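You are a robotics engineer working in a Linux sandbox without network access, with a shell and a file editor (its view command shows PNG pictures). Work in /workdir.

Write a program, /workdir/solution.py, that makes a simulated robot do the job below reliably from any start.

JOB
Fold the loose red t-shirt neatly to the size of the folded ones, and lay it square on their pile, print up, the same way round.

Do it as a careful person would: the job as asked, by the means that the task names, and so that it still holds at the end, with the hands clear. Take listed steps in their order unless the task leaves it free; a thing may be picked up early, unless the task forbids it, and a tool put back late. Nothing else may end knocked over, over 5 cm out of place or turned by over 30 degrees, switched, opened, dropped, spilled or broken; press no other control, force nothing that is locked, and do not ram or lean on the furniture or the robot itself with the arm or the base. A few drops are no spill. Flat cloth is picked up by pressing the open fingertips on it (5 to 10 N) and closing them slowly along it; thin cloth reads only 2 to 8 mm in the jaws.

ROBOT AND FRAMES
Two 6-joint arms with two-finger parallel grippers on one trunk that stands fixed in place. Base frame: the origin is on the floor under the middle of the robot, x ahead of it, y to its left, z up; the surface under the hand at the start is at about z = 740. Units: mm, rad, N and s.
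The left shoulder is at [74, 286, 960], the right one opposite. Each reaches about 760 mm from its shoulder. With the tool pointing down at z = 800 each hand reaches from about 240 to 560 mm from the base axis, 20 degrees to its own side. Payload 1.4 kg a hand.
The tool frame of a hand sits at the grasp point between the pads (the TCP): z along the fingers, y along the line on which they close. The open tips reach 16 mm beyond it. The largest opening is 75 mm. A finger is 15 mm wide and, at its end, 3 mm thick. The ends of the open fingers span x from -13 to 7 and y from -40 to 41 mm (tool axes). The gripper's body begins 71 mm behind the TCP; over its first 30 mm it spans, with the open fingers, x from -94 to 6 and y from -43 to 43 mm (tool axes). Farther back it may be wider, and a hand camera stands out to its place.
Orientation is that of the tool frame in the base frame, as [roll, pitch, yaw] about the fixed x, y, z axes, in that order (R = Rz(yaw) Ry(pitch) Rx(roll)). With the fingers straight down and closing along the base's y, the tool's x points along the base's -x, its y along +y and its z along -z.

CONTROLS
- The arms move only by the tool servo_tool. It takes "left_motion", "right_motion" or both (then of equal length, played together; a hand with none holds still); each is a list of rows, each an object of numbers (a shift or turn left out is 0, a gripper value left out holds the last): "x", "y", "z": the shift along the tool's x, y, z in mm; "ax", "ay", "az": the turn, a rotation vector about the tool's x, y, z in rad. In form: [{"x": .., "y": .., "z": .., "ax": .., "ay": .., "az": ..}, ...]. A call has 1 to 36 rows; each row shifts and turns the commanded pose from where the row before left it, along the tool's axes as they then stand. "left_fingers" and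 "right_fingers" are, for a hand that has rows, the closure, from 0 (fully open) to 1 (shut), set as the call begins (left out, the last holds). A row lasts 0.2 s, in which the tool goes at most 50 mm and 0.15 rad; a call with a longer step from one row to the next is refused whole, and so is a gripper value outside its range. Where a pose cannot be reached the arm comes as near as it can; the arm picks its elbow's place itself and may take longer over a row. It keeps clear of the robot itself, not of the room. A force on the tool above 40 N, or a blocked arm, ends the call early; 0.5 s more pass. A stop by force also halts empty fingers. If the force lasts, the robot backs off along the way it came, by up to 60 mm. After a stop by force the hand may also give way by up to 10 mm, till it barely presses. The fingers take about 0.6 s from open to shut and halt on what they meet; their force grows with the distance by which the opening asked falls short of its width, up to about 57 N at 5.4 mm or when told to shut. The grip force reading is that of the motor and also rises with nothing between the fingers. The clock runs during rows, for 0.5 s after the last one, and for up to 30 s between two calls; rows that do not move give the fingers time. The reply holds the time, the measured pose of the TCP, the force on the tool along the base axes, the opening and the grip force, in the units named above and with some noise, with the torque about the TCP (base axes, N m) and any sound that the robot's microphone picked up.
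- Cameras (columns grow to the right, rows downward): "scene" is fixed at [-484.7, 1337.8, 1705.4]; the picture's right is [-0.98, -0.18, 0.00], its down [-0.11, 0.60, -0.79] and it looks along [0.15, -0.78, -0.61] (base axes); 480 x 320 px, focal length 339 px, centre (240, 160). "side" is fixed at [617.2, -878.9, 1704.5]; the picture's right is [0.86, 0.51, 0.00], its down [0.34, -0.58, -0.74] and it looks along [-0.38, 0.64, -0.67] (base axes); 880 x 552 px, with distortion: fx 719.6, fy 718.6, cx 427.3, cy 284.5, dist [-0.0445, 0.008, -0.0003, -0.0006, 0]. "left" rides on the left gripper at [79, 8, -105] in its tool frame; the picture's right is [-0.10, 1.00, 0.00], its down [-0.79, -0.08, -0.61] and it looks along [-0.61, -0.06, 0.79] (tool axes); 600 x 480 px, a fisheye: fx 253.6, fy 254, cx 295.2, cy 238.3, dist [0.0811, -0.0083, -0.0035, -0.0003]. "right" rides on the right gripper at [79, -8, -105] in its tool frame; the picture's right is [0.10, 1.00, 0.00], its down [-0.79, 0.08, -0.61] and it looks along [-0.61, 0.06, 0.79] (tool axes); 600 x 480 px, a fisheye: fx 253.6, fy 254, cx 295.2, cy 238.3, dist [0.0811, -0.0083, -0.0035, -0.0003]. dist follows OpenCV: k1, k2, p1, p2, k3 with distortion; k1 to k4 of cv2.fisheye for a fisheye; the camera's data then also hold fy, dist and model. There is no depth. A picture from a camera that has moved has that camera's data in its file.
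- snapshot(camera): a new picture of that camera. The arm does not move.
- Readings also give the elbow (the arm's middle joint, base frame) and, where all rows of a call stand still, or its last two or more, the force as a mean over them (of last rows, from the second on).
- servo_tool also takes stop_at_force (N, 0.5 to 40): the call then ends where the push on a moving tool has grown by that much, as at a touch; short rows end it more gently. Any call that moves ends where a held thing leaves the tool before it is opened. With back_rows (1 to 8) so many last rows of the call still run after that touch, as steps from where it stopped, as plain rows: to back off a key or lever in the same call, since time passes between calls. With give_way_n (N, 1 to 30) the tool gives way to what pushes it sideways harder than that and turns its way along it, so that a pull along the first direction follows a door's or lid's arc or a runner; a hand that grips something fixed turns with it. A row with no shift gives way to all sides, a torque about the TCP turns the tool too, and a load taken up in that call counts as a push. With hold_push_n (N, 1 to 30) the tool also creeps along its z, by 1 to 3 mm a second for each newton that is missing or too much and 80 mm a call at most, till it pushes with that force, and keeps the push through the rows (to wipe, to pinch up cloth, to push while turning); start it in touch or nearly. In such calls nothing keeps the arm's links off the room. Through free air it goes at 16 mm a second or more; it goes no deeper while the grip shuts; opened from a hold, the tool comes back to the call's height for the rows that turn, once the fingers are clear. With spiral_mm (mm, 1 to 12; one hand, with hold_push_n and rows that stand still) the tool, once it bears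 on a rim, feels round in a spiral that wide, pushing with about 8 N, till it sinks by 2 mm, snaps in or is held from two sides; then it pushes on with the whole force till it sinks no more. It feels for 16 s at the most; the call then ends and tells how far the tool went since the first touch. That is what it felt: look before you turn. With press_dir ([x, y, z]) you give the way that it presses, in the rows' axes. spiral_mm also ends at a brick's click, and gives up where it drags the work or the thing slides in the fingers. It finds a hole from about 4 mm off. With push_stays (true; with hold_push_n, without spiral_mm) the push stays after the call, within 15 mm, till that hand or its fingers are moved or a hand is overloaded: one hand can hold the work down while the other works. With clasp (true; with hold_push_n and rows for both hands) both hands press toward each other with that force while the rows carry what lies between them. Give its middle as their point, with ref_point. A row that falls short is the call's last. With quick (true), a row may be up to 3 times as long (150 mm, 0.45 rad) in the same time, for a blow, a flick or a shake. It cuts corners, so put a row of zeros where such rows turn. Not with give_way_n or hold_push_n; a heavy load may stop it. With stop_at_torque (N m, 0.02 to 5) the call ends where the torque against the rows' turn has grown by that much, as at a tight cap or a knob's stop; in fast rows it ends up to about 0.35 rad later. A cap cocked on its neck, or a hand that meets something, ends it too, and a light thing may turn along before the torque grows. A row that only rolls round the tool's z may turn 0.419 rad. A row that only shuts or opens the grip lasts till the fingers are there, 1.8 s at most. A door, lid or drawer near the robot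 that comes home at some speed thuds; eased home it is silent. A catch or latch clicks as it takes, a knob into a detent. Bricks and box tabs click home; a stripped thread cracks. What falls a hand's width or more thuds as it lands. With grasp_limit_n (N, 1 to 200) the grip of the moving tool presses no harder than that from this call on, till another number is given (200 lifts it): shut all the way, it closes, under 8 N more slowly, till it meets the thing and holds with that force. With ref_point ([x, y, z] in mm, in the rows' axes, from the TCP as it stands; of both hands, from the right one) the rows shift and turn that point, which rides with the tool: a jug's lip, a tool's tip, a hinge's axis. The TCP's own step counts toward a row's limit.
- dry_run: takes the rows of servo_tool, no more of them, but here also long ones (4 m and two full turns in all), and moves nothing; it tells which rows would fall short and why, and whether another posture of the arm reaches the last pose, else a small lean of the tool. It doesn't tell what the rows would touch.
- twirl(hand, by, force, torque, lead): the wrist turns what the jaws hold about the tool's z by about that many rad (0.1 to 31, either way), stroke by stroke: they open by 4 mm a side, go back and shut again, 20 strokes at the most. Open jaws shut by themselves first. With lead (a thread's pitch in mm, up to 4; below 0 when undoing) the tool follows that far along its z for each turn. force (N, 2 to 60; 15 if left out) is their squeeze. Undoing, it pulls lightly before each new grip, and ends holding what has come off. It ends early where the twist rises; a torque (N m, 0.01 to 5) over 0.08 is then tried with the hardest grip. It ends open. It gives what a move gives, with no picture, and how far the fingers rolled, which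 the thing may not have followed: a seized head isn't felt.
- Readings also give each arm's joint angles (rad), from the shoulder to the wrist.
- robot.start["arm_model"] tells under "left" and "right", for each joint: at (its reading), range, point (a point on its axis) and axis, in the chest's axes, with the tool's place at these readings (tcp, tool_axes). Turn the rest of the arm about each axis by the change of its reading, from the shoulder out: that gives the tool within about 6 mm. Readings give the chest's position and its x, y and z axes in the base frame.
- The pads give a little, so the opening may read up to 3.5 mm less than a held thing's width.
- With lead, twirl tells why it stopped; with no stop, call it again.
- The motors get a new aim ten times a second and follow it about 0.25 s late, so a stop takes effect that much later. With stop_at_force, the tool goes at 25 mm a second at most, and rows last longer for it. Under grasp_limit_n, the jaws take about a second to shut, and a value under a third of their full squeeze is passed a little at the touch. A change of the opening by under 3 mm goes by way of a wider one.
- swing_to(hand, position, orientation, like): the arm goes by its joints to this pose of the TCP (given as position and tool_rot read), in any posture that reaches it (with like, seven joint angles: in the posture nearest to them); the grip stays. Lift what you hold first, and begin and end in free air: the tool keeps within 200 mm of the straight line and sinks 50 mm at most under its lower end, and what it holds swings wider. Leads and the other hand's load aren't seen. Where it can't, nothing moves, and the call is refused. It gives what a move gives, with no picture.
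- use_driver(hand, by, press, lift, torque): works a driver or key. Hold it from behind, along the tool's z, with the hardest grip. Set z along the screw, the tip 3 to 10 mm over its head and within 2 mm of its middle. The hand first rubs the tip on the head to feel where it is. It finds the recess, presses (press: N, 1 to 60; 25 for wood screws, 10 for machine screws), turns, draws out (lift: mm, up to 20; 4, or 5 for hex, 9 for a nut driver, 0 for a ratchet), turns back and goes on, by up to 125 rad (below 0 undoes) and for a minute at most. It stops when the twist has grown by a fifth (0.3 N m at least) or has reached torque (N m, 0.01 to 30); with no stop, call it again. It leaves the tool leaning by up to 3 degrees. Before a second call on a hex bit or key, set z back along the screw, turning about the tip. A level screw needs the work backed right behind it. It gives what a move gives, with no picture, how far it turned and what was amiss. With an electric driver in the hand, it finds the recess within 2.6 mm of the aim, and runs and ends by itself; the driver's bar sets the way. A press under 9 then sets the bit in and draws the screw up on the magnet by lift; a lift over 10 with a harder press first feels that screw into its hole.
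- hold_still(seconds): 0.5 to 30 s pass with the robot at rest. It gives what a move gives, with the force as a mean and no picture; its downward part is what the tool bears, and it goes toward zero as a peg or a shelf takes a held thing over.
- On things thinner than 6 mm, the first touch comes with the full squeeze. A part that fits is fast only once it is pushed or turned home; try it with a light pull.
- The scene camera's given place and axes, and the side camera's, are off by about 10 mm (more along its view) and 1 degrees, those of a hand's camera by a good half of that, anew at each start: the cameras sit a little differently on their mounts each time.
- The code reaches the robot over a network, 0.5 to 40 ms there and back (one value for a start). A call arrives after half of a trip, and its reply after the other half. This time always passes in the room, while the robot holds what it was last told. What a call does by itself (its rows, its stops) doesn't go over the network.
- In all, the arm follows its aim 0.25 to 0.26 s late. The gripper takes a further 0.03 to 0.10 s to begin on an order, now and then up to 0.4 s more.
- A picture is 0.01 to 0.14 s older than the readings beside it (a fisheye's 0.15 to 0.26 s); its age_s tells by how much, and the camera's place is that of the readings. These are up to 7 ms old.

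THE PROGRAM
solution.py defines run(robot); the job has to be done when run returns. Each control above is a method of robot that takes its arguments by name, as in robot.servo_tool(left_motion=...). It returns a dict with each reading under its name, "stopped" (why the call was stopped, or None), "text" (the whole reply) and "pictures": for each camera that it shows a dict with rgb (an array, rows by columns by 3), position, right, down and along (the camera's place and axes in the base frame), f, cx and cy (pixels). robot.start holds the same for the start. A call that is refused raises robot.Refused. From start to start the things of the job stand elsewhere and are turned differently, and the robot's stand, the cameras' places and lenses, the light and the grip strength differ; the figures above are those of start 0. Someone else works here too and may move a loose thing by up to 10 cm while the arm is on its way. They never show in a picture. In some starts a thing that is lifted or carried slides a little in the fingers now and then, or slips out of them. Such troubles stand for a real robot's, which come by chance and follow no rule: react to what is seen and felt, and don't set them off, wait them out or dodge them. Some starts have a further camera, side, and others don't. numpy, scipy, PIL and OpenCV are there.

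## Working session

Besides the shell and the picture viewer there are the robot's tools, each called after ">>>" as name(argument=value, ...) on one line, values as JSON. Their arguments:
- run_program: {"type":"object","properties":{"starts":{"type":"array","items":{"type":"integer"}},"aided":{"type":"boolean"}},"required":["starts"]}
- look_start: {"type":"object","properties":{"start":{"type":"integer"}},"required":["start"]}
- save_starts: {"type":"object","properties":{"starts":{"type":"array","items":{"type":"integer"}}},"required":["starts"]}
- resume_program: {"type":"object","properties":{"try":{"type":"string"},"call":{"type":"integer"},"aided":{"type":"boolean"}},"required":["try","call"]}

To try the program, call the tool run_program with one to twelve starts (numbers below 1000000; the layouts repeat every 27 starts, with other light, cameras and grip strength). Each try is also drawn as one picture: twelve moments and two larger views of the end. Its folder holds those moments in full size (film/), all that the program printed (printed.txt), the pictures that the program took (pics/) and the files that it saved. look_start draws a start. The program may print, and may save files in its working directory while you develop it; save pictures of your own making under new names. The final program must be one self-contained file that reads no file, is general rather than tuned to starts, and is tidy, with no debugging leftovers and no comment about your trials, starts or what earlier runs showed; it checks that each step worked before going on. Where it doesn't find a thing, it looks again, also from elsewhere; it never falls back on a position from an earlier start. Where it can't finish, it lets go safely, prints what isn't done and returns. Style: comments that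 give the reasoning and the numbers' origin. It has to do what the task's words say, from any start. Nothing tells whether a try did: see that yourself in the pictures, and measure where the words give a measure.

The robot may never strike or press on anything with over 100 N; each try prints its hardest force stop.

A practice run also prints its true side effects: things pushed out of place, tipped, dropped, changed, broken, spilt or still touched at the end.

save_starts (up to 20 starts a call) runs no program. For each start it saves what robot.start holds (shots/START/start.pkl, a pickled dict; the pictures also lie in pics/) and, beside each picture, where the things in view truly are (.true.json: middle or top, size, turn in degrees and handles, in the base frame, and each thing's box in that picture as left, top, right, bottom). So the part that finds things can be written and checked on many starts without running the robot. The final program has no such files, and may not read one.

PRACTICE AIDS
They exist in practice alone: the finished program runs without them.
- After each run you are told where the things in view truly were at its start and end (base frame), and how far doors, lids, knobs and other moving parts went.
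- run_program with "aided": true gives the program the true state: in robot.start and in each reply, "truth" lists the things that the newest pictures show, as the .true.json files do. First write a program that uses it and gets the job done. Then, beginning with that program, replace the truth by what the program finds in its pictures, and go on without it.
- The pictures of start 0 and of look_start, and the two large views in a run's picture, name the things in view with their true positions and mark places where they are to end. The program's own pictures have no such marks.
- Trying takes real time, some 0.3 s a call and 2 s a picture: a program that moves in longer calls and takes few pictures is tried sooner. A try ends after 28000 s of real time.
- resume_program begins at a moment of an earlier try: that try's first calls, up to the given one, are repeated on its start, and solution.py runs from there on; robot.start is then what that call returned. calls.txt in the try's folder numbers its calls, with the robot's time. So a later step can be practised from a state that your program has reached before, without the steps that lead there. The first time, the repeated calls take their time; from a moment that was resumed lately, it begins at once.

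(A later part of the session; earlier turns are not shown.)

```bash
cd /workdir; cat dev/p0_base.py; cat dev/p3_shapes.py; cat dev/final.sh; cat dev/mk.py; cat dev/probe.py
```

```text
"""Fold the loose t-shirt and lay it on the pile of folded ones.

The shirt lies print up, and has to end with its sides folded behind and print and collar on top:
  1. Both hands take it along the line of its right crease, lift it and lay it down on its face.
     The right side falls in behind, and a folded-over sleeve falls open.
  2. They fold the other side in by its cuff and hem.
  3. They turn the strip collar first to the robot, and roll the shoulders over onto the hem.
  4. The right hand draws the packet onto the pile by a corner, measures from above how it lies,
     and draws it into place by a side where it overhangs.
Everything is measured with the hand cameras, which are first calibrated on the shirt itself.
Lengths are in mm; angles are in degrees, except for joint angles and rotation vectors.
"""
import time
from contextlib import contextmanager, suppress

import cv2
import numpy as np
from scipy.spatial import ConvexHull, cKDTree
from scipy.spatial.transform import Rotation

HANDS = ("left", "right")
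SIDE = {"left": 1.0, "right": -1.0}     # sign of each arm's y
TABLE = 740.0                           # height of the table top
TIP = np.array([-3.0, 0.0, 16.0])       # middle between the ends of the fingers, in tool axes
OPEN = 75.0                             # largest opening of the jaws
UP = np.array([0.0, 0.0, 1.0])


# ---------------------------------------------------------------- geometry

def turn(vector):
    return cv2.Rodrigues(np.asarray(vector, float))[0]


def turn_of(R):
    return Rotation.from_matrix(R).as_rotvec()


def unit(v):
    v = np.asarray(v, float)
    return v / np.maximum(np.linalg.norm(v, axis=-1, keepdims=True), 1e-9)


def heading(degrees):
    return np.array([np.cos(np.radians(degrees)), np.sin(np.radians(degrees))])


def bearing(v):
    return float(np.degrees(np.arctan2(v[1], v[0])))


def wrap(degrees):
    return (degrees + 180.0) % 360.0 - 180.0


def at(xy, height):
    return np.array([xy[0], xy[1], TABLE + height], float)


def down(yaw=0.0, tilt=0.0):
    """Fingers down and closing across the yaw; tilt swings their ends toward the yaw."""
    return turn(UP * np.radians(yaw)) @ turn([0, -np.radians(tilt), 0]) @ np.diag([-1.0, 1.0, -1.0])


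def lean(R, toward, degrees):
    """R with the fingers' ends swung toward a level direction."""
    return turn(np.cross(unit([toward[0], toward[1], 0.0]), UP) * np.radians(degrees)) @ R


def blend(a, b, t):
    """The pose a share t of the way from a to b."""
    return a[0] + (b[0] - a[0]) * t, a[1] @ turn(turn_of(a[1].T @ b[1]) * t)


class Frame:
    """Level axes: u along the angle, v to its left."""

    def __init__(self, origin, angle):
        self.origin, self.angle = np.array(origin, float), float(angle)
        self.u, self.v = heading(angle), heading(angle + 90)

    def __call__(self, u, v):
        return self.origin + np.multiply.outer(u, self.u) + np.multiply.outer(v, self.v)

    def local(self, points):
        return (np.asarray(points)[..., :2] - self.origin) @ np.array([self.u, self.v]).T


# ---------------------------------------------------------------- the arms' geometry

class Arm:
    """One arm's kinematics, with the errors of its joint readings and of its camera's mount."""

    # Expected size of the errors: six joint zeros (rad), sag of the three pitch joints
    # (rad per N m), turn (rad) and shift (mm) of the camera on the hand, shift (mm) of the whole arm.
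    SPREAD = np.r_[[0.008] * 3, [0.04] * 3, [0.002] * 3, [0.012] * 3, [4.0] * 3, [8.0] * 3]

    def __init__(self, model, chest):
        self.used = used = [i for i, axis in enumerate(model["axis"]) if np.any(axis)]
        self.q0 = np.array(model["at"])[used]
        self.axis = unit(np.array(model["axis"])[used])
        self.point = P = np.array(model["point"])[used] + chest
        self.range = np.array(model["range"])[used]
        self.tcp, self.R0 = np.array(model["tcp"]) + chest, np.array(model["tool_axes"]).T
        self.base = P[0, :2]
        wrist = P[5] + self.axis[5] * ((P[4] - P[5]) @ self.axis[5])    # where the last two axes meet
        self.wrist = self.R0.T @ (wrist - self.tcp)
        self.links = [np.linalg.norm(P[1, :2] - self.base), np.linalg.norm(P[2] - P[1]),
                      np.linalg.norm(P[3] - P[2]), np.linalg.norm(wrist - P[3])]
        self.bend0 = self.q0[3] - self.posture(self.tcp, self.R0)[1]
        self.error = np.zeros(len(self.SPREAD))
        self.table_blue = 0.05          # how blue the table looks to this hand's camera; its pictures raise it

    def chain(self, q):
        """TCP, tool axes, and every joint's point and axis at these angles."""
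        R, t, points, axes = np.eye(3), np.zeros(3), [], []
        for axis, point, angle in zip(self.axis, self.point, q - self.q0):
            points.append(R @ point + t)
            axes.append(R @ axis)
            step = turn(axis * angle)
            t, R = t + R @ (point - step @ point), R @ step
        return R @ self.tcp + t, R @ self.R0, np.array(points), np.array(axes)

    def angles(self, tcp, R, q):
        """The joint angles near q that give this pose."""
        for _ in range(12):
            p, Q, points, axes = self.chain(q)
            miss = np.r_[tcp - p, 200 * turn_of(R @ Q.T)]
            if np.abs(miss).max() < 0.5:
                break
            J = np.vstack([np.cross(axes, p - points).T, 200 * axes.T])
            q = q + np.clip(np.linalg.solve(J.T @ J + 20 * np.eye(6), J.T @ miss), -0.5, 0.5)
        return q

    def correction(self, q, error=None):
        """Shift of the TCP and turn of the hand from where they are read to where they are."""
        error = self.error if error is None else error
        p, R, points, axes = self.chain(q)
        # Rough masses (kg) of upper arm, forearm, wrist and hand; the fitted sag takes up their scale.
        masses = ((0.7, (points[1] + points[2]) / 2), (0.8, (points[2] + points[3]) / 2), (0.4, points[4]), (0.8, points[5]))
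        torque = [sum(np.cross(c - points[j], -UP) @ axes[j] * m * 0.0098 for m, c in masses[j - 1:]) for j in (1, 2, 3)]
        p2, R2 = self.chain(q + error[:6] + np.r_[0, error[6:9] * torque, 0, 0])[:2]
        return p2 - p + error[15:], R2 @ R.T

    def posture(self, tcp, R):
        """Shoulder-to-wrist span, wrist bend and hand roll that this pose asks for."""
        offset, upper, fore, last = self.links
        c = tcp + R @ self.wrist
        out = np.append(unit(c[:2] - self.base), 0.0)
        pitch = np.arctan2(R[:, 2] @ out, -R[2, 2])
        r = np.linalg.norm(c[:2] - self.base) - offset - last * np.sin(pitch)
        h = c[2] + last * np.cos(pitch) - self.point[1, 2]
        span = np.hypot(r, h)
        rise = np.arctan2(h, r) - np.arccos(np.clip((fore**2 + span**2 - upper**2) / (2 * fore * span), -1, 1))
        hinge = out * np.cos(pitch) + UP * np.sin(pitch)
        return span, rise - pitch, np.arctan2(hinge @ R[:, 1], -hinge @ R[:, 0])

    def lean_needed(self, tip, R):
        """Least outward lean (degrees) that keeps the elbow and the wrist off their limits."""
        for degrees in range(0, 80, 2):
            Q = lean(R, tip[:2] - self.base, degrees)
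            span, bend, _ = self.posture(tip - Q @ TIP, Q)
            if span < self.links[1] + self.links[2] - 12 and abs(bend + self.bend0) < self.range[3, 1] - 0.05:
                return degrees
        return 80

    def within_roll(self, tip, R):
        """R, rolled back by as much as it would take the last joint past its limit."""
        limit = self.range[5, 1] - 0.08
        for _ in range(2):      # the wrist lies off the tool's axis, so rolling shifts it a little
            roll = self.posture(tip - R @ TIP, R)[2]
            R = R @ turn(UP * (np.clip(roll, -limit, limit) - roll))
        return R


# ---------------------------------------------------------------- shapes

# Half the outline of the flat shirt in mm, measured in pictures of it: u runs from the hem to
# the neck, where it is 0. Neck, collar tip, shoulder, cuff's top and bottom, armpit, hem corner.
HALF = np.array([(1, 0), (4, 30), (15, 54), (2, 72), (-11, 100), (-30, 150), (-52, 200), (-88, 265),
                 (-181, 210), (-171, 175), (-420, 175)], float)
CUFF, HEM = HALF[7], HALF[10]
PATTERN, PATTERN_NORMALS = densify(np.vstack([HALF, HALF[:0:-1] * [1, -1]]))


def align(points, normals, model, model_normals, frame, gates):
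    """Move a frame till a model outline, given in it, lies on observed outline points.

    Returns the frame and how many millimetres of the model's outline are matched."""
    for gate in gates:
        tree = cKDTree(np.c_[frame.local(points), 1.2 * gate * normals @ np.array([frame.u, frame.v]).T])
        distance, nearest = tree.query(np.c_[model, 1.2 * gate * model_normals], distance_upper_bound=gate)
        i = np.nonzero(np.isfinite(distance))[0]
        if len(i) < 12:
            return frame, 0.0
        p, n = model[i], model_normals[i]
        middle = p.mean(0)
        miss = ((frame.local(points[nearest[i]]) - p) * n).sum(1)
        J = np.c_[n, (p - middle)[:, 0] * n[:, 1] - (p - middle)[:, 1] * n[:, 0]]
        weight = 1 / (1 + (4 * miss / gate)**2)
        du, dv, angle = np.linalg.solve(J.T * weight @ J + np.diag([0.3, 0.3, 1000]), J.T @ (weight * miss))
        frame = Frame(Frame(frame(*(middle + [du, dv])), frame.angle + np.degrees(angle))(*-middle), frame.angle + np.degrees(angle))
    return frame, 3.0 * np.sum(np.abs(miss) < 5)


def fit_shirt(patch, frame, part=lambda u, v: u < np.inf, gates=(60, 45, 35, 25, 18, 12, 10, 10)):
    """The frame of the pattern, or of a part of it, that lies best on a patch's outline."""
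    use = part(*PATTERN.T)
    return align(patch.points[patch.seen], patch.normals[patch.seen], PATTERN[use], PATTERN_NORMALS[use], frame, gates)


def find_shirt(patch):
    """The pattern's frame, whichever way the shirt lies: folded-over parts find no match, but stay inside it."""
    def score(fit):
        points = fit[0].local(patch.points[patch.seen])
        nearest = cKDTree(PATTERN).query(points)[1]
        return fit[1] - 3.0 * np.sum(((points - PATTERN[nearest]) * PATTERN_NORMALS[nearest]).sum(1) > 15)
    guesses = (Frame(patch.centre - heading(angle) * HEM[0] * 0.45, angle) for angle in range(0, 360, 20))
    return max((fit_shirt(patch, guess) for guess in guesses), key=score)


def drift(old, new, spot, count):
    """How far the count outline points nearest to a spot have shifted between two looks; None if they differ."""
    near = np.nonzero(new.seen)[0]
    near = near[np.argsort(np.linalg.norm(new.points[near] - spot, axis=1))[:count]]
    frame, matched = align(old.points, old.normals, new.points[near] - spot, new.normals[near], Frame(spot, 0), (40, 28, 20, 14, 10))
    return spot - frame.origin if matched > max(60, 1.5 * len(near)) else None


def line_through(points, outward):
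    """A frame on the straight line through most of the points, its u across the line, near the bearing outward."""
    if len(points) < 10:
        raise Trouble("an edge of the shirt is not to be seen")
    out = Frame(points.mean(0), outward)
    u, v = out.local(points).T
    weight = 1.0 * (u > np.percentile(u, 80) - 60)
    for _ in range(8):
        slope, offset = np.polyfit(v, u, 1, w=weight)
        weight = 1 / np.hypot(1, (u - offset - slope * v) / 2)
    return Frame(out(offset, 0), outward - np.degrees(np.arctan(slope)))


def straight_edge(patch, frame, side, span):
    """The line of the outline that faces side (u, v), within a span across that way."""
    outward, across = frame.angle + bearing(side), frame.local(patch.points) @ np.abs(side[::-1])
    facing = patch.seen & (patch.normals @ heading(outward) > 0.75)
    return line_through(patch.points[facing & (across > span[0]) & (across < span[1])], outward)


def crossing(a, b):
    """Where two lines meet."""
    return np.linalg.solve([a.u, b.u], [a.u @ a.origin, b.u @ b.origin])


def mirrored(point, line):
    """A point's image in the line through a frame's origin across its u."""
    return point - 2 * line.local(point)[0] * line.u


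def rectangle(patch, toward):
    """Centre frame and size (length, width) of the box round a patch, its u the side nearest to a bearing."""
    def spans(angle):
        return np.percentile(Frame((0, 0), angle).local(patch.points), (4, 96), axis=0)
    angle = min(toward + np.arange(-45, 45, 0.5), key=lambda a: np.prod(np.diff(spans(a), axis=0)))
    low, high = spans(angle)
    return Frame(Frame((0, 0), angle)(*(low + high) / 2), angle), high - low


def patch_near(views, near, height):
    """The red area that covers a spot, or else lies nearest to it."""
    found = patches(views, height)
    if not found:
        raise Trouble("no shirt is to be seen")
    return max(found, key=lambda patch: patch.depth(near))


def packet_in(patch):
    """Frame (u toward the collar) and size of a folded shirt: its print lies toward its fold."""
    if len(patch.print) < 400:      # a quarter of the print's cells
        raise Trouble("the print is not to be seen on top")
    return rectangle(patch, bearing(patch.centre - patch.print.mean(0)))


def arc(start, end, R):
    """Poses that carry an edge over a fold: flatter than a half circle, so that the cloth stays slack."""
    t = np.linspace(0, 1, 11)[1:]
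    along = 0.5 * t + 0.25 * (1 - np.cos(np.pi * t))
    heights = 12 + 8 * t + 0.33 * np.linalg.norm(end - start) * np.abs(np.sin(np.pi * t))**0.8
    return [(at(start + (end - start) * share, height), R) for share, height in zip(along, heights)]


def between(a, b, t, pivot):
    """The frame a share t of the way from a to b, with its point pivot going straight."""
    angle = a.angle + wrap(b.angle - a.angle) * t
    return Frame(Frame(a(*pivot) + (b(*pivot) - a(*pivot)) * t, angle)(*-np.array(pivot)), angle)


def trailing(start, goal):
    """Frames at the corner by which a packet is drawn from start to goal.

    The packet follows like a trailer whose axle lies two thirds along its diagonal,
    so that axle has to run on a curve that begins and ends along the diagonal."""
    diagonal = 43.0
    axle = 160 * heading(diagonal)
    # The more it comes from the side, the shorter the last bend: its underside has to meet the pile's
    # far corner before its fold does. Cloth turns some degrees less than a trailer; the rim turns it on.
    aside = bearing(goal.local(start.origin))
    bend, lag = (np.interp(aside, (63, 80, 96), values) for values in ((0.48, 0.34, 0.17), (-5, -2, 1)))
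    goal = Frame(goal.origin, goal.angle + lag)
    a, d = start(*axle), goal(*axle)
    b = a - 0.12 * np.linalg.norm(d - a) * heading(start.angle + diagonal)
    c = d + bend * np.linalg.norm(d - a) * heading(goal.angle + diagonal)
    t = np.linspace(0, 1, 61)[:, None]**1.5
    points = (1 - t)**3 * a + 3 * t * (1 - t)**2 * b + 3 * t**2 * (1 - t) * c + t**3 * d
    behind = (1 - t)**2 * (a - b) + 2 * t * (1 - t) * (b - c) + t**2 * (c - d)
    return [Frame(Frame(p, bearing(q) - diagonal)(*-axle), bearing(q) - diagonal) for p, q in zip(points, behind)]
#!/bin/bash
cd /workdir; cat dev/p0_base.py dev/p1_view.py dev/p2_motion.py dev/p3_shapes.py dev/p4_job.py dev/p5_run.py > solution.py; python3 -m pyflakes solution.py 2>/dev/null; wc -l solution.py
# mk.py [run:step ...] : build the development solution, with checkpoints to resume from
import sys,pickle,base64,zlib,os
os.chdir('/workdir'); C=[]
for a in sys.argv[1:]:
    run,step=a.split(':'); step,_,as_=step.partition('='); S=pickle.load(open(f'runs/{run}/log.pkl','rb'))['saved'][step]; C.append((as_ or step,S)); print(run,step,'call',S['n'])
src=''.join(open(f'dev/{f}.py').read() for f in('p0_base','p1_view','p2_motion','p3_shapes','p4_job','dbg','var'))
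open('solution.py','w').write(src+'CHECKPOINTS=%r\n'%base64.b64encode(zlib.compress(pickle.dumps(C))))
def run(robot):
    print(robot.start["text"][:1500])
    for c in ("left", "right", "side", "scene"):
        try: robot.snapshot(camera=c)
        except robot.Refused: pass
```

```bash
cd /workdir; ls runs | tail -40; ls runs/051_start103 runs/051_start103/pics | head -80; cat runs/051_start103/printed.txt; sed -n 75,150p runs/051_start103/calls.txt | cut -c1-220
```

```text
046_start12
046_start13
046_start14
046_start15
046_start17
046_start2
046_start20
046_start23
046_start25
046_start26
046_start6
047_start23
048_start23
049_start23
050_start54
050_start55
050_start57
050_start58
050_start59
050_start61
050_start62
050_start63
050_start64
050_start70
050_start72
050_start75
051_start100
051_start101
051_start103
051_start104
051_start105
051_start107
051_start83
051_start87
051_start92
051_start94
051_start96
051_start98
053_start103
054_start96
runs/051_start103:
calls.txt
film
film.png
pics
printed.txt
solution.py

runs/051_start103/pics:
000_left.json
000_left.png
000_right.json
000_right.png
000_scene.json
000_scene.png
000_side.json
000_side.png
002_left.json
002_left.png
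003_right.json
003_right.png
005_left.json
005_left.png
007_right.json
007_right.png
009_left.json
009_left.png
010_right.json
010_right.png
012_left.json
012_left.png
013_right.json
013_right.png
016_left.json
016_left.png
017_right.json
017_right.png
019_left.json
019_left.png
020_right.json
020_right.png
023_left.json
023_left.png
024_right.json
024_right.png
026_left.json
026_left.png
027_right.json
027_right.png
029_left.json
029_left.png
030_right.json
030_right.png
033_left.json
033_left.png
034_right.json
034_right.png
037_left.json
037_left.png
038_right.json
038_right.png
040_right.json
040_right.png
043_right.json
043_right.png
045_left.json
045_left.png
046_right.json
046_right.png
049_left.json
049_left.png
050_right.json
050_right.png
061_left.json
061_left.png
062_right.json
062_right.png
064_right.json
064_right.png
082_left.json
Not done: fold in the second side, fold the shirt across, lay it on the pile, have it lie square on the pile (the side was not caught).
75 91.5 s servo_tool
76 92.2 s servo_tool
77 93.2 s servo_tool
78 96.8 s servo_tool
79 101.4 s servo_tool
80 102.2 s servo_tool
81 103.2 s servo_tool
82 105.7 s servo_tool
83 106.1 s snapshot
84 106.1 s snapshot
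85 108.2 s servo_tool
86 108.6 s snapshot
87 108.7 s snapshot
88 109.8 s servo_tool
89 110.6 s servo_tool
90 111.4 s servo_tool
91 113.5 s servo_tool
92 119.2 s servo_tool
93 120.0 s servo_tool
94 120.9 s servo_tool
95 121.7 s servo_tool
96 122.6 s servo_tool
97 124.0 s servo_tool
98 125.3 s servo_tool
99 127.3 s servo_tool
100 127.7 s snapshot
101 127.8 s snapshot
102 129.9 s servo_tool
103 130.4 s snapshot
104 130.4 s snapshot
105 131.5 s servo_tool
106 132.2 s servo_tool
107 134.4 s servo_tool
108 139.9 s servo_tool
109 140.6 s servo_tool
110 141.6 s servo_tool
111 142.3 s servo_tool
112 143.2 s servo_tool
113 144.4 s servo_tool
114 145.9 s servo_tool
115 148.0 s servo_tool
116 148.5 s snapshot
117 148.5 s snapshot
118 150.6 s servo_tool
119 151.0 s snapshot
120 151.1 s snapshot
121 152.2 s servo_tool
122 152.9 s servo_tool
123 155.0 s servo_tool
124 160.5 s servo_tool
125 161.4 s servo_tool
126 162.3 s servo_tool
127 163.1 s servo_tool
128 164.2 s servo_tool
129 165.4 s servo_tool
130 166.7 s servo_tool
131 168.7 s servo_tool
132 169.1 s snapshot
133 169.2 s snapshot
134 171.4 s servo_tool
135 171.8 s snapshot
136 171.9 s snapshot
137 173.0 s servo_tool
138 173.7 s servo_tool
139 175.8 s servo_tool
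140 181.3 s servo_tool
141 182.1 s servo_tool
142 183.0 s servo_tool
143 183.8 s servo_tool
144 184.7 s servo_tool
145 185.9 s servo_tool
146 187.2 s servo_tool
```

```bash
cd /workdir; cat dev/dbg.py; cat dev/var.py; cat dev/usheet.py; cat dev/p1_view.py
```

```text
# ================================================================ development only
import pickle, base64, sys, traceback, zlib
np.set_printoptions(suppress=True, linewidth=200, precision=1)
_T = []
def note(*a):
    if not _T: _T.append(open('trace.txt', 'w'))
    print(*a, file=_T[0]); _T[0].flush()
NECKS={0:(601,24),1:(672,46),2:(650,-153),3:(647,0),4:(649,78),5:(691,38),6:(590,-37),7:(566,-78),8:(624,140),9:(591,68),10:(700,-25),11:(722,11),12:(611,-126),13:(621,103),14:(631,94),15:(629,55),16:(678,95),17:(621,-5),18:(656,71),19:(660,46),20:(645,42),21:(601,62),22:(603,75),23:(769,-117),24:(644,77),25:(695,86),26:(629,97)}
class Spy:
    def __init__(s, r): s.r = r; s.start = r.start; s.Refused = r.Refused; s.n = 0; s.step = ''; s.truth = {}; s.t0 = time.time(); s.job = None; s.k = 0; s.views = []; s.keep(r.start)
    def keep(s, o):
        for t in o.get('truth', []): s.truth[t['name'] + ('2' if 'folded' in t['name'] and t['centre'][2] < 760 else '')] = t
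    def servo_tool(s, **a):
        o = s.r.servo_tool(**a); s.n += 1; s.keep(o); H = s.job.hands; H.reading.update(o)
        f = sys._getframe(1); who = []
        while f and f.f_code.co_name != 'run': who.append(f.f_code.co_name); f = f.f_back
        line = f"{s.n:3d} t={o['clock']:5.1f} r={time.time()-s.t0:4.0f} {'.'.join(w for w in who[::-1] if w not in ('servo','follow','move','attempt','first_fold','wrapped'))}"
        for h in HANDS:
            if h + '_motion' in a:
                line += f" | {h[0]} n{len(a[h+'_motion'])} {(H.tip(h)-[0,0,TABLE]).round().astype(int)} off{(H.read(h)[0]-H.sent[h][0]).round().astype(int)} F{np.round(o[h+'_force']).astype(int)} g{o[h+'_finger_gap']}"
        note(line, o['stopped'] or '', *[l for l in o['text'].split('\n') if 'reach' in l or 'short' in l])
        return o
    def snapshot(s, camera):
        o = s.r.snapshot(camera=camera); s.n += 1; s.keep(o); return o
    def __getattr__(s, k): return getattr(s.r, k)
def ortho(v, h, X, Y):
    cells = np.stack(np.meshgrid(X, Y, [TABLE + h], indexing='ij'), -1)[:, :, 0]
    px = v.project(cells).astype(np.float32); free = cv2.remap(v.unhidden().astype(np.float32), px, None, cv2.INTER_LINEAR) > .99
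    d = np.linalg.norm(cells - v.position, axis=-1)
    return cv2.remap(v.rgb, px, None, cv2.INTER_CUBIC), np.where(free, d / (v.position[2] - TABLE) * d, 1e9)
def record(views, tag):
    s = SPY[0]; s.k += 1
    s.views.append((s.k, s.step, tag, s.n, [dict(v.__dict__, red=None, blue=None, light=None, rgb=cv2.imencode('.png', v.rgb)[1], lens={k: x for k, x in v.lens.items() if k != 'rgb'}, arm=None, error=v.arm.error.copy()) for v in views], dict(s.truth)))
_look = Hands.look
def look(self, hands=HANDS):
    views = _look(self, hands); record(views, 'look'); return views
Hands.look = look
def spy_side():
    s = SPY[0]
    if 'side' in s.cams: s.snapshot('side'); note('    side picture, call', s.n)
def peek(H, hands): H.look(list(hands))
_stay = Hands.stay
def stay(self, hands, rows=1, gap=None, **o):
    if PEEK and gap is not None: peek(self, hands)
    _stay(self, hands, rows, gap, **o)
    if PEEK and gap: peek(self, hands); spy_side()
Hands.stay = stay
SPY = []; V = {}
def logged(name):
    f = globals()[name]
    def g(*a, **k):
        r = f(*a, **k); who = sys._getframe(1).f_code.co_name
        show = lambda x: '%s %.1f' % (x.origin.round(), x.angle) if isinstance(x, Frame) else ' '.join(map(show, x)) if isinstance(x, tuple) else str(np.round(x, 1)) if x is not None else 'None'
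        if who[0] != '<' and who != 'packet_in': note('    %s@%s' % (name, who), show(a[2]) if name == 'drift' else '', show(r))
        return r
    globals()[name] = g
for _n in ('fit_shirt', 'find_shirt', 'drift', 'rectangle', 'packet_in', 'straight_edge', 'calibrate'): logged(_n)
def _init(self, *a): Exception.__init__(self, *a); note('    TROUBLE', *a)
Trouble.__init__ = _init
STEPS = dict(survey=3, first_fold=4, second_fold=4, cross_fold=3, put_on_pile=3, inspect=2)
def state(job):
    pack = lambda x: ('F', x.origin, x.angle) if isinstance(x, Frame) else ('P', x.__dict__) if isinstance(x, Patch) else ('x', x)
    H = job.hands
    return dict(job={k: pack(x) for k, x in job.__dict__.items() if k != 'hands'}, sent=dict(H.sent), aim=dict(H.aim), arms={h: dict(H.arms[h].__dict__) for h in HANDS},
                reading={k: x for k, x in H.reading.items() if k not in ('pictures', 'truth')}, n=SPY[0].n, cams=SPY[0].cams, layout=SPY[0].layout, truth=dict(SPY[0].truth))
def restore(robot, S):
    job = Job.__new__(Job); H = job.hands = Hands.__new__(Hands); H.robot = robot; H.sent = S['sent']; H.aim = S['aim']; H.reading = S['reading']; H.arms = {}
    for h in HANDS: H.arms[h] = Arm.__new__(Arm); H.arms[h].__dict__.update(S['arms'][h])
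    job.back = 800.; job.flap = 108.
    for k, x in S['job'].items():
        if x[0] == 'P': p = Patch.__new__(Patch); p.__dict__.update(x[1])
        setattr(job, k, Frame(*x[1:]) if x[0] == 'F' else p if x[0] == 'P' else x[1])
    return job
SUB = ['bring_near', 'take_shoulder', 'open_hem', 'take_hem', 'turn_over']; saved = {}
def wrap_sub(name):
    f = getattr(Job, name)
    def wrapped(self):
        saved[name] = state(self); note('  --', name, 'after call', SPY[0].n); return f(self)
    wrapped.__name__ = name; setattr(Job, name, wrapped)
for _n in SUB: wrap_sub(_n)
Job.inspect = Job.square_up
def run(robot):
    s = Spy(robot); SPY[:] = [s]; steps = list(STEPS)
    if robot.start.get('clock', 1) > 0.5 or 'arm_model' not in robot.start:
        here = np.r_[robot.start.get('left_position', [0]*3), robot.start.get('right_position', [0]*3)]; now = robot.start.get('clock', 0)
        step, S = min(pickle.loads(zlib.decompress(base64.b64decode(CHECKPOINTS))), key=lambda c: np.abs(np.r_[c[1]['reading']['left_position'], c[1]['reading']['right_position']] - here).sum() + abs(c[1]['reading']['clock'] - now))
        job = restore(s, S); s.n = S['n']; s.cams = S['cams']; s.layout = S['layout']; s.truth = dict(S['truth'], **s.truth); steps = SUB[SUB.index(step):] + steps[2:] if step in SUB else steps[steps.index(step):]; note('resumed', step, s.layout, list(robot.start), here, S['reading']['left_position'])
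    else:
        job = Job(s); s.cams = list(robot.start['pictures']); T = s.truth.get('red t-shirt')
        s.layout = min(NECKS, key=lambda k: np.hypot(*(np.array(NECKS[k]) - T['neck'][:2]))) if T else -1
    s.job = job; V.update(VARIANTS.get(s.layout, {})); note('layout', s.layout, V)
    try:
        for step in steps:
            s.step = step; saved[step] = state(job); note('==', step, 'after call', s.n)
            why = job.attempt(getattr(job, step), STEPS.get(step, 1)); spy_side()
            if why: print('FAILED', step, repr(why)); note('FAILED', repr(why)); break
            note('   ', {k: (x.origin.round().tolist(), round(x.angle, 1)) if isinstance(x, Frame) else np.round(x, 1).tolist() for k, x in job.__dict__.items() if isinstance(x, (Frame, float, tuple, np.ndarray)) or k == 'misfit' and step == 'survey'})
            T = s.truth.get('red t-shirt')
            if T: note('    TRUTH', *[(k, T.get(k)) for k in ('own_corners', 'neck', 'top_z', 'corners')])
            if step.replace('turn_over', 'first_fold') == V.get('until', UNTIL): break
        saved['end'] = state(job); print(job.report); note('    result', job.report)
    except Exception:
        print(s.step, traceback.format_exc()[-700:]); note(traceback.format_exc())
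        try: job.hands.stay(HANDS, gap=40); job.look_from(CLOSER)
        except Exception: pass
    finally:
        pickle.dump(dict(saved=saved, views=s.views, arms={h: job.hands.arms[h].__dict__ for h in HANDS}), open('log.pkl', 'wb'))
_follow = Hands.follow
def follow(self, paths, gap=None, step=46.0, **o):
    if len(paths.get('right', ())) == 60: note('PATH', [(p - [0, 0, TABLE]).round(1).tolist() for p, _ in paths['right']])
    return _follow(self, paths, gap, step, **o)
Hands.follow = follow
def truly(tag):
    T = SPY[0].truth; S, P = T.get('red t-shirt'), T.get('folded red t-shirt')
    if S and P:
        f = Frame(P['centre'][:2], P['yaw'] + 90); c = f.local(np.array(S['corners'])); l = c - c.mean(0)
        note('    ' + tag, 'corners', c[np.argsort(np.arctan2(l[:, 1], l[:, 0]))].round().tolist(), 'neck', f.local(np.array(S['neck'])).round(), 'top', S['top_z'], 'pile', P['centre'], P['yaw'])
    else: note('    ' + tag)
_tug = Job.tug
def tug(self, *a):
    truly('TUG %s %.1f w%.0f' % (self.pile.local(a[0].origin).round(), a[0].angle - self.pile.angle, a[1])); _tug(self, *a); spy_side()
Job.tug = tug
_sq = Job.square_up
def square_up(self):
    try: _sq(self)
    finally: truly('END')
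Job.inspect = square_up
PEEK = False; UNTIL = 'inspect'
VARIANTS = {}
# usheet.py run cols scale ids... : raw pictures side by side
import sys,glob; sys.path.insert(0,'/workdir/dev')
from show import *
run,cols,s=sys.argv[1],int(sys.argv[2]),float(sys.argv[3]); ims=[]
fs=sorted(glob.glob(f'/workdir/runs/{run}/pics/*.png')); a,b=map(int,sys.argv[4:6])
for f in fs:
    n=int(os.path.basename(f)[:3])
    if a<=n<=b and ('left' in f or 'right' in f):
        im=cv2.resize(cv2.imread(f)[20:400,50:550],None,fx=s,fy=s,interpolation=cv2.INTER_AREA); cv2.putText(im,os.path.basename(f)[:-4],(4,14),0,0.45,(0,255,255),1); ims.append(im)
sheet(ims,cols,'/workdir/view/a.png')


# ---------------------------------------------------------------- pictures

RED = 0.15          # (R - G) / (R + G) is about 0.35 on the shirts and below 0 on the table
CLOTH = 5.5         # height at which the outline of flat cloth is seen
APEX = np.array([5.5, 2.1, 16.0])   # the corner of a finger's end that its camera sees (y from the jaw's face)
# A finger's cross-sections as (z, x from, x to, thickness); they fix what it hides.
FINGER = ((16, -13, 5, 3), (-20, -22, 6, 14), (-55, -40, 6, 34), (-75, -40, 6, 34))


class View:
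    """A hand camera's picture with the readings that go with it."""

    def __init__(self, hand, arm, picture, reading):
        self.hand, self.arm, self.lens = hand, arm, picture
        self.rgb = picture["rgb"]
        self.q = np.array(reading[hand + "_joint angles"])[arm.used]
        self.tcp = np.array(reading[hand + "_position"], float)
        self.tool = Rotation.from_euler("xyz", reading[hand + "_tool_rot"]).as_matrix()
        self.gap = reading[hand + "_finger_gap"]
        axes = Rotation.from_matrix(np.array([picture[k] for k in ("right", "down", "along")]).T).as_matrix()
        self.mount = self.tool.T @ (np.asarray(picture["position"]) - self.tcp), self.tool.T @ axes
        self.own = np.zeros(6)          # what this one picture is off by beyond the arm's errors
        self.place()
        colour = cv2.GaussianBlur(self.rgb.astype(np.float32), (0, 0), 0.9)
        r, g, b = cv2.split(colour)
        self.red = (r - g) / (r + g + 14)
        self.light = g
        # The table is the bluest large thing in view, by 0.05 to 0.2 as the camera's colour cast has it.
        blue = (b - r) / (b + r + 14)
        arm.table_blue = max(arm.table_blue, np.percentile(np.where(self.unhidden() & (g > 30), blue, -1), 90))
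        self.blue = blue - (0.65 * arm.table_blue - 0.025)      # above 0 on the table, below on grey and white

    def mounted(self, error):
        return self.mount[0] + error[12:15], turn(error[9:12]) @ self.mount[1]

    def pose(self, error=None):
        error = self.arm.error if error is None else error
        shift, rotation = self.arm.correction(self.q, error)
        position, axes = self.mounted(error)
        tool = rotation @ self.tool
        return self.tcp + shift + tool @ position + self.own[3:], turn(self.own[:3]) @ tool @ axes

    def place(self):
        self.position, self.axes = self.pose()

    def pixels(self, rays):
        """Fisheye projection of directions in camera axes."""
        k, across = self.lens["dist"], np.hypot(rays[..., 0], rays[..., 1]) + 1e-9
        t = np.minimum(np.arctan2(across, rays[..., 2]), 1.5)
        scale = t * (1 + t**2 * (k[0] + t**2 * (k[1] + t**2 * (k[2] + t**2 * k[3])))) / across
        return np.stack([self.lens["cx"] + self.lens["f"] * scale * rays[..., 0],
                         self.lens["cy"] + self.lens["fy"] * scale * rays[..., 1]], -1)

    def rays(self, pixels):
        k = self.lens["dist"]
        a = (pixels - [self.lens["cx"], self.lens["cy"]]) / [self.lens["f"], self.lens["fy"]]
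        t = bent = np.linalg.norm(a, axis=-1, keepdims=True) + 1e-9
        for _ in range(8):
            t = bent / (1 + t**2 * (k[0] + t**2 * (k[1] + t**2 * (k[2] + t**2 * k[3]))))
        return np.concatenate([a * np.sin(t) / bent, np.cos(t)], -1)

    def project(self, points):
        return self.pixels((points - self.position) @ self.axes)

    def ground(self, rays, height):
        """Where rays (camera axes) meet the level plane at this height over the table."""
        d = rays @ self.axes.T
        return self.position[:2] + d[..., :2] * ((TABLE + height - self.position[2]) / np.minimum(d[..., 2], -1e-3))[..., None]

    def on_hand(self, points, error=None):
        """Pixels of points given in tool axes."""
        position, axes = self.mounted(self.arm.error if error is None else error)
        return self.pixels((points - position) @ axes)

    def unhidden(self):
        """Mask of the pixels inside the lens's circle that the hand itself does not cover."""
        hidden = np.zeros(self.rgb.shape[:2], np.uint8)
        for side in (-1, 1):
            corners = [[x, side * (self.gap / 2 + y), z] for z, x0, x1, w in FINGER for x in (x0, x1) for y in (0, w)]
            cv2.fillConvexPoly(hidden, cv2.convexHull(self.on_hand(np.array(corners, float)).astype(np.int32)), 1)
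        top = int(self.on_hand(np.array([6.0, 0.0, -55.0]))[1])
        hidden[top:] = 1
        margin = 5 if self.arm.error.any() else 13      # the camera's mount is 10 px off until calibrated
        hidden = cv2.dilate(hidden, cv2.getStructuringElement(cv2.MORPH_ELLIPSE, (2 * margin + 1,) * 2))
        lens = np.zeros_like(hidden)
        cv2.circle(lens, (int(self.lens["cx"]), int(self.lens["cy"])), 292, 1, -1)
        lens[:3] = lens[:, :3] = lens[:, -3:] = 0
        return (lens > 0) & (hidden == 0)

    def brown(self):
        """Mask of wood and card: reddish too, but (G - B) / (R - B) is about 0.3 on them and 0.1 on the cloth."""
        r, g, b = cv2.split(cv2.GaussianBlur(self.rgb.astype(np.float32), (0, 0), 2))
        yellow = (g - b) / np.maximum(r - b, 10)
        reddish = cv2.erode((self.red > RED).astype(np.uint8), np.ones((5, 5), np.uint8)) > 0
        brown = reddish & (yellow > np.percentile(np.r_[yellow[reddish], 1], 10) + 0.12)
        return cv2.dilate(cv2.erode(brown.astype(np.uint8), np.ones((7, 7), np.uint8)), np.ones((13, 13), np.uint8)) > 0

    def edges(self):
        """Rays to the red's border, rays a pixel farther out, and whether table (else print) lies there."""
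        def sample(image, p):
            return cv2.remap(image.astype(np.float32), p[None].astype(np.float32), None, cv2.INTER_LINEAR)[0]
        mask = cv2.morphologyEx((self.red > RED).astype(np.uint8), cv2.MORPH_OPEN, np.ones((3, 3), np.uint8))
        found = [c[::2, 0] for c in cv2.findContours(mask, cv2.RETR_LIST, cv2.CHAIN_APPROX_NONE)[0] if len(c) > 12]
        p = np.vstack(found + [np.zeros((1, 2))]).astype(float)
        smooth = cv2.GaussianBlur(np.clip(self.red, -0.1, 0.4), (0, 0), 1.3)
        out = -unit(np.c_[sample(cv2.Sobel(smooth, -1, 1, 0), p), sample(cv2.Sobel(smooth, -1, 0, 1), p)])
        inner, outer = sample(self.red, p - 3 * out), sample(self.red, p + 3 * out)
        for _ in range(2):      # slide each point to where the redness is halfway between its sides
            slope = np.maximum(sample(self.red, p - out) - sample(self.red, p + out), 0.04) / 2
            p += out * np.clip((sample(self.red, p) - (inner + outer) / 2) / slope, -1, 1)[:, None]
        lighter = sample(self.light, p + 2 * out) / (sample(self.light, p - 3 * out) + 1)
        table = (sample(self.blue, p + 4 * out) > -0.015) & (sample(self.light, p + 4 * out) > 18)
        white = ~table & (lighter > 1.5) & (sample(self.light, p + 2 * out) > 110)
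        keep = (table | white) & (inner > RED + 0.03) & (sample(self.unhidden(), p) > 0.99) & (sample(self.blue, p - 3 * out) < -0.05)
        return self.rays(p[keep]), self.rays((p + out)[keep]), table[keep]


def fingertips(views):
    """Pixels of both fingers' ends. Only the fingers stay dark in every one of a hand's pictures."""
    bright = np.max([v.rgb.max(2) for v in views], 0).astype(np.float32)
    tips = []
    for side in (-1, 1):
        x, y = views[0].on_hand(APEX * [1, side, 1] + [0, side * views[0].gap / 2, 0]).astype(int)
        window = bright[y - 30:y + 45, x - 35:x + 35]
        dark = (window < (np.percentile(window, 8) + np.median(window[:12])) / 2).astype(np.uint8)
        _, label, stats, _ = cv2.connectedComponentsWithStats(dark)
        rows, columns = np.nonzero(label == 1 + np.argmax(stats[1:, cv2.CC_STAT_AREA]))
        end = rows <= rows.min() + 2
        tips.append([x - 35 + columns[end].mean(), y - 30 + rows.min() - 0.5])
    return np.array(tips)


def calibrate(views, arms, region):
    """Fit the arms' errors so that all pictures put the shirt's outline and print in the same place.

    Returns each picture's median misfit in mm."""
    size = len(Arm.SPREAD)
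    first = {hand: i * size for i, hand in enumerate(HANDS)}
    spread = np.r_[Arm.SPREAD, Arm.SPREAD, np.tile([0.003] * 3 + [0.7] * 3, len(views))]
    edges = [v.edges() for v in views]
    seen = {hand: fingertips([v for v in views if v.hand == hand]) for hand in HANDS}
    for gate in (45, 35, 25, 18, 12, 8, 6, 4, 4, 3, 3):
        state = np.r_[arms["left"].error, arms["right"].error, np.concatenate([v.own for v in views])]
        H, g = np.diag(spread**-2), -state / spread**2
        clouds = []
        for i, (view, (rays, beyond, table)) in enumerate(zip(views, edges)):
            # How the camera turns and shifts with each unknown.
            moves = np.zeros((6, len(state)))
            moves[:, 2 * size + 6 * i:2 * size + 6 * i + 6] = np.eye(6)
            for k, step in enumerate(np.diag(Arm.SPREAD * 0.05)):
                position, axes = view.pose(view.arm.error + step)
                moves[:, first[view.hand] + k] = np.r_[turn_of(axes @ view.axes.T), position - view.position] / step[k]
            # The hands are read right to a few millimetres, whatever their turn.
            arm_only = moves.copy()
            arm_only[:, 2 * size:] = arm_only[:, first[view.hand] + 9:first[view.hand] + 15] = 0
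            shift = view.arm.correction(view.q)[0]
            J = arm_only[3:] + np.cross(arm_only[:3].T, view.tcp + shift - view.position).T
            H += J.T @ J * 0.05
            g -= J.T @ shift * 0.05
            p = view.ground(rays, CLOTH)
            reach = np.c_[p - view.position[:2], np.full(len(p), TABLE + CLOTH - view.position[2])]
            use = (np.linalg.norm(reach[:, :2], axis=1) < -1.6 * reach[:, 2]) & region(p, gate + 15) & (table | (gate <= 8))
            along = view.ground(unit(rays + 0.004 * np.cross(rays, unit(beyond - rays))), CLOTH) - p
            normal = unit(along[:, ::-1] * [1, -1])
            pixel = ((view.ground(beyond, CLOTH) - p) * normal).sum(1)
            normal *= np.sign(pixel)[:, None]
            parallax = (reach[:, :2] * normal).sum(1) / -reach[:, 2]
            lifted = np.c_[normal, parallax]
            J = np.c_[np.cross(reach, lifted), lifted]
            clouds.append([x[use] for x in (p, normal, table, J, pixel, parallax)] + [moves])
        keys = [np.c_[p, gate * 1.5 * normal, 1e3 * table] for p, normal, table, *_ in clouds]
        misfits = [[] for _ in views]
        for b, (pb, nb, _, Jb, sb, hb, mb) in enumerate(clouds):
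            tree = cKDTree(keys[b])
            for a, (pa, na, table, Ja, sa, ha, ma) in enumerate(clouds):
                if a == b or min(len(pa), len(pb)) < 20:
                    continue
                distance, j = tree.query(keys[a], distance_upper_bound=gate + 2)
                i = np.nonzero(np.isfinite(distance))[0]
                j = j[i]
                miss = ((pa[i] - pb[j]) * unit(na[i] + nb[j])).sum(1)
                # Folded edges stand up to 10 mm higher than flat ones, so unlike viewing angles count less.
                noise = 0.3 + 0.25 * (sa[i]**2 + sb[j]**2) + (np.where(table[i], 4, 1) * (ha[i] - hb[j]))**2 + (gate / 4)**2 * (gate > 4)
                weight = 0.3 / len(views) / (noise + miss**2)
                J, moves = np.c_[Ja[i], -Jb[j]], np.vstack([ma, mb])
                H += moves.T @ (J.T * weight @ J) @ moves
                g -= moves.T @ (J.T @ (weight * miss))
                misfits[a].append(np.abs(miss))
        for hand in HANDS:
            view = next(v for v in views if v.hand == hand)
            ends = np.array([APEX * [1, side, 1] + [0, side * view.gap / 2, 0] for side in (-1, 1)])
            now = view.on_hand(ends).ravel()
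            J = np.zeros((4, len(state)))
            for k, step in enumerate(np.diag(Arm.SPREAD * 0.05)):
                J[:, first[hand] + k] = (view.on_hand(ends, view.arm.error + step).ravel() - now) / step[k]
            H += J.T @ J
            g += J.T @ (seen[hand].ravel() - now)
        state += np.linalg.solve(H, g)
        for hand in HANDS:
            arms[hand].error = state[first[hand]:first[hand] + size].copy()
        for view, own in zip(views, state[2 * size:].reshape(-1, 6)):
            view.own = own.copy()
            view.place()
    return [np.median(np.concatenate(m + [[9.0]])) for m in misfits]


GRID = 2.0                                              # mm per cell of the plan of the table
PLAN_X, PLAN_Y = np.arange(80, 900, GRID), np.arange(-760, 640, GRID)


def densify(polygon, spacing=3.0):
    """Evenly spaced points of a closed anticlockwise polygon, and its outward normals there."""
    closed = np.vstack([polygon, polygon[:1]])
    length = np.r_[0, np.cumsum(np.linalg.norm(np.diff(closed, axis=0), axis=1))]
    s = np.arange(0, length[-1], spacing)
    points = np.c_[np.interp(s, length, closed[:, 0]), np.interp(s, length, closed[:, 1])]
    along = unit(np.roll(points, -2, 0) - np.roll(points, 2, 0))
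    return points, along[:, ::-1] * [1, -1]


class Patch:
    """One connected red area on the table: its outline, and the cells of white print in it."""

    def __init__(self, contour, white, table):
        corner = [PLAN_X[0], PLAN_Y[0]]
        polygon = contour[:, 0, ::-1] * GRID + corner
        if cv2.contourArea(polygon.astype(np.float32), oriented=True) < 0:
            polygon = polygon[::-1]
        points, self.normals = densify(np.mean([np.roll(polygon, k, 0) for k in (-1, 0, 1)], 0))
        self.points = points + self.normals * GRID / 2       # contours run through the border cells' middles
        inside = cv2.drawContours(np.zeros(white.shape, np.uint8), [contour], -1, 1, -1)
        cells = np.argwhere(inside) * GRID + corner
        self.area, self.centre = len(cells) * GRID**2, cells.mean(0)
        # White specks along the outline are glare on its edge, not print.
        self.print = np.argwhere(cv2.erode(inside, np.ones((7, 7), np.uint8)) & white) * GRID + corner
        # Where no table shows beyond the outline and its shadow, it is only the end of the view.
        beyond = np.array([(self.points + mm * self.normals - corner) / GRID for mm in (5, 9, 14)])
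        beyond = np.clip(beyond, 0, np.array(table.shape) - 1).astype(int)
        self.seen = table[beyond[..., 0], beyond[..., 1]].any(0)

    def farthest(self, direction):
        reach = self.points @ unit(direction)
        return self.points[reach > reach.max() - 1.5].mean(0)

    def depth(self, point):
        """Distance of a point from the outline, positive inside."""
        return cv2.pointPolygonTest(self.points.astype(np.float32), (float(point[0]), float(point[1])), True)


def plan(views, height):
    """Masks over the plan's cells at this height: red, bare table and white print."""
    cells = np.stack(np.meshgrid(PLAN_X, PLAN_Y, [TABLE + height], indexing="ij"), -1)[:, :, 0]
    red, table, white = np.zeros((3,) + cells.shape[:2], bool)
    for view in views:
        pixels = view.project(cells).astype(np.float32)
        redness, blueness, light, free = (cv2.remap(image.astype(np.float32), pixels, None, cv2.INTER_LINEAR)
                                          for image in (view.red, view.blue, view.light, view.unhidden() & ~view.brown()))
        free = (free > 0.99) & (np.linalg.norm(cells[..., :2] - view.position[:2], axis=-1) < 2.2 * (view.position[2] - TABLE))
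        is_red, is_blue = free & (redness > RED), free & (redness < RED) & (blueness > 0)
        if not is_red.any() or not is_blue.any():
            continue
        red |= is_red
        white |= free & ~is_red & (blueness < 0.02) & (light > 1.6 * np.median(light[is_red]))
        table |= is_blue & (light > 0.4 * np.median(light[is_blue]))
    return red, table, white


def patches(views, height=CLOTH):
    """The red areas that the views show, largest first, as seen at this height over the table."""
    red, table, white = plan(views, height)
    # A raised edge hides the table behind it from one side only: what any view shows as table is table.
    cloth, kernel = (red & ~table).astype(np.uint8), np.ones((3, 3), np.uint8)
    cloth = cv2.morphologyEx(cv2.morphologyEx(cloth, cv2.MORPH_CLOSE, kernel), cv2.MORPH_OPEN, kernel)
    contours = cv2.findContours(cloth, cv2.RETR_EXTERNAL, cv2.CHAIN_APPROX_NONE)[0]
    found = [Patch(c, white, table) for c in contours if cv2.contourArea(c) * GRID**2 > 4000]
    return sorted(found, key=lambda patch: -patch.area)


def table_span(views):
    """The x at which the table top begins and ends."""
    red, table, _ = plan(views, 0.0)
    top = cv2.morphologyEx((red | table).astype(np.uint8), cv2.MORPH_OPEN, np.ones((7, 7), np.uint8))
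    _, label, stats, _ = cv2.connectedComponentsWithStats(top)
    top = (label == 1 + np.argmax(stats[1:, cv2.CC_STAT_AREA]))[:, np.abs(PLAN_Y) < 400]
    top = top[:, top.any(0)]
    return float(np.median(PLAN_X[np.argmax(top, 0)])), float(np.median(PLAN_X[::-1][np.argmax(top[::-1], 0)]))
```

```bash
cd /workdir; python3 dev/usheet.py 051_start103 3 1.0 83 104
```

```text
(no output)
```

View /workdir/view/a.png

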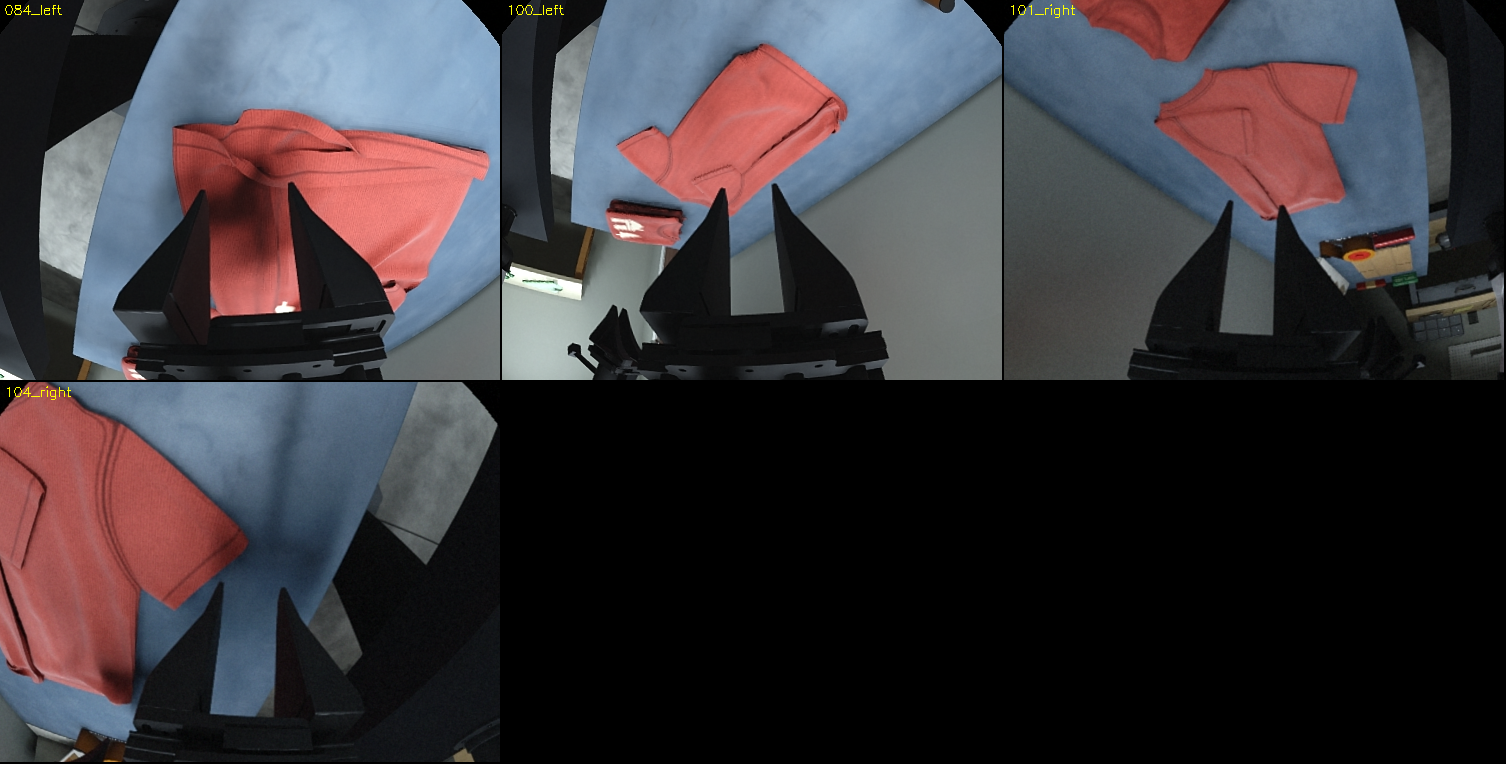

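```bash
cd /workdir; ls runs/051_start103/pics | grep png | tr '\n' ' '; ls runs/053_start103/pics | grep png | tr '\n' ' '; cat runs/053_start103/printed.txt | head -30; cat runs/054_start96/printed.txt | head -30
```

```text
000_left.png 000_right.png 000_scene.png 000_side.png 002_left.png 003_right.png 005_left.png 007_right.png 009_left.png 010_right.png 012_left.png 013_right.png 016_left.png 017_right.png 019_left.png 020_right.png 023_left.png 024_right.png 026_left.png 027_right.png 029_left.png 030_right.png 033_left.png 034_right.png 037_left.png 038_right.png 040_right.png 043_right.png 045_left.png 046_right.png 049_left.png 050_right.png 061_left.png 062_right.png 064_right.png 082_left.png 084_left.png 100_left.png 101_right.png 104_right.png 105_left.png 120_left.png 121_right.png 123_right.png 124_left.png 138_left.png 139_right.png 142_right.png 143_left.png 156_left.png 158_right.png 160_right.png 161_left.png 114_left.png 115_right.png 116_side.png 117_scene.png clock: 120.0
left_position: [396.4, 183.7, 760.0]
left_tool_rot: [-3.109, -0.019, 1.492]
left_force: [1.1, -0.2, -0.7]
left_wrist_torque: [-0.01, -0.03, -0.03]
left_finger_gap: 0.0
left_finger_force: 0.2
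left_joint angles: [0.45, 0.688, 0.0, 1.834, 0.658, 1.576, -1.197]
left_elbow: [229.0, 218.0, 1164.1]
right_position: [286.0, -101.2, 763.9]
right_tool_rot: [3.114, -0.007, -1.381]
right_force: [0.3, 0.7, -2.4]
right_wrist_torque: [0.01, -0.02, -0.05]
right_finger_gap: 1.6
right_finger_force: 28.1
right_joint angles: [0.833, 0.545, 0.0, 2.072, 0.552, 1.56, -0.929]
right_elbow: [166.1, -184.0, 1186.0]
left joints allow a turn about the tool's z of: [0.698, -3.316]
right joints allow a turn about the tool's z of: [3.142, -1.047]
chest position: [-0.1, 0.0, 960.1]
chest axes: [[1.0, 0.0, 0.0], [0.0, 1.0, 0.0], [0.0, 0.0, 1.0]]
clock: 74.9
left_position: [438.9, -46.3, 792.3]
left_tool_rot: [-3.135, 0.15, 2.356]
left_force: [-0.8, 0.7, 0.5]
left_wrist_torque: [0.0, 0.06, -0.05]
left_finger_gap: 29.9
left_finger_force: 0.0
left_joint angles: [0.74, 1.232, 0.0, 0.623, 1.138, 1.559, -0.045]
left_elbow: [259.0, 119.0, 1048.0]
right_position: [520.6, -189.9, 780.6]
right_tool_rot: [-3.134, 0.476, -1.067]
right_force: [-2.8, -0.3, -0.2]
right_wrist_torque: [-0.01, -0.03, -0.05]
right_finger_gap: 3.5
right_finger_force: 28.2
right_joint angles: [0.161, 1.075, 0.0, 0.993, 1.241, 1.122, -1.951]
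right_elbow: [308.8, -259.9, 1085.9]
left joints allow a turn about the tool's z of: [2.094, -2.094]
chest position: [0.0, -0.1, 960.1]
chest axes: [[1.0, 0.0, 0.0], [0.0, 1.0, 0.0], [0.0, 0.0, 1.0]]
```

```bash
cd /workdir; python3 - <<'E'
import cv2,numpy as np
ims=[]
for n in ('105_left','124_left','143_left','161_left'):
    im=cv2.imread(f'runs/051_start103/pics/{n}.png'); cv2.putText(im,n,(4,14),0,0.5,(0,255,255),1); ims.append(im)
im=cv2.imread('runs/053_start103/pics/114_left.png'); ims.append(im)
im=cv2.imread('runs/051_start103/pics/100_left.png'); ims.append(cv2.resize(im[40:280,150:450],(600,480),interpolation=cv2.INTER_CUBIC))
cv2.imwrite('view/a.png',np.vstack([np.hstack(ims[:3]),np.hstack(ims[3:])]))
E
```

```text
(no output)
```

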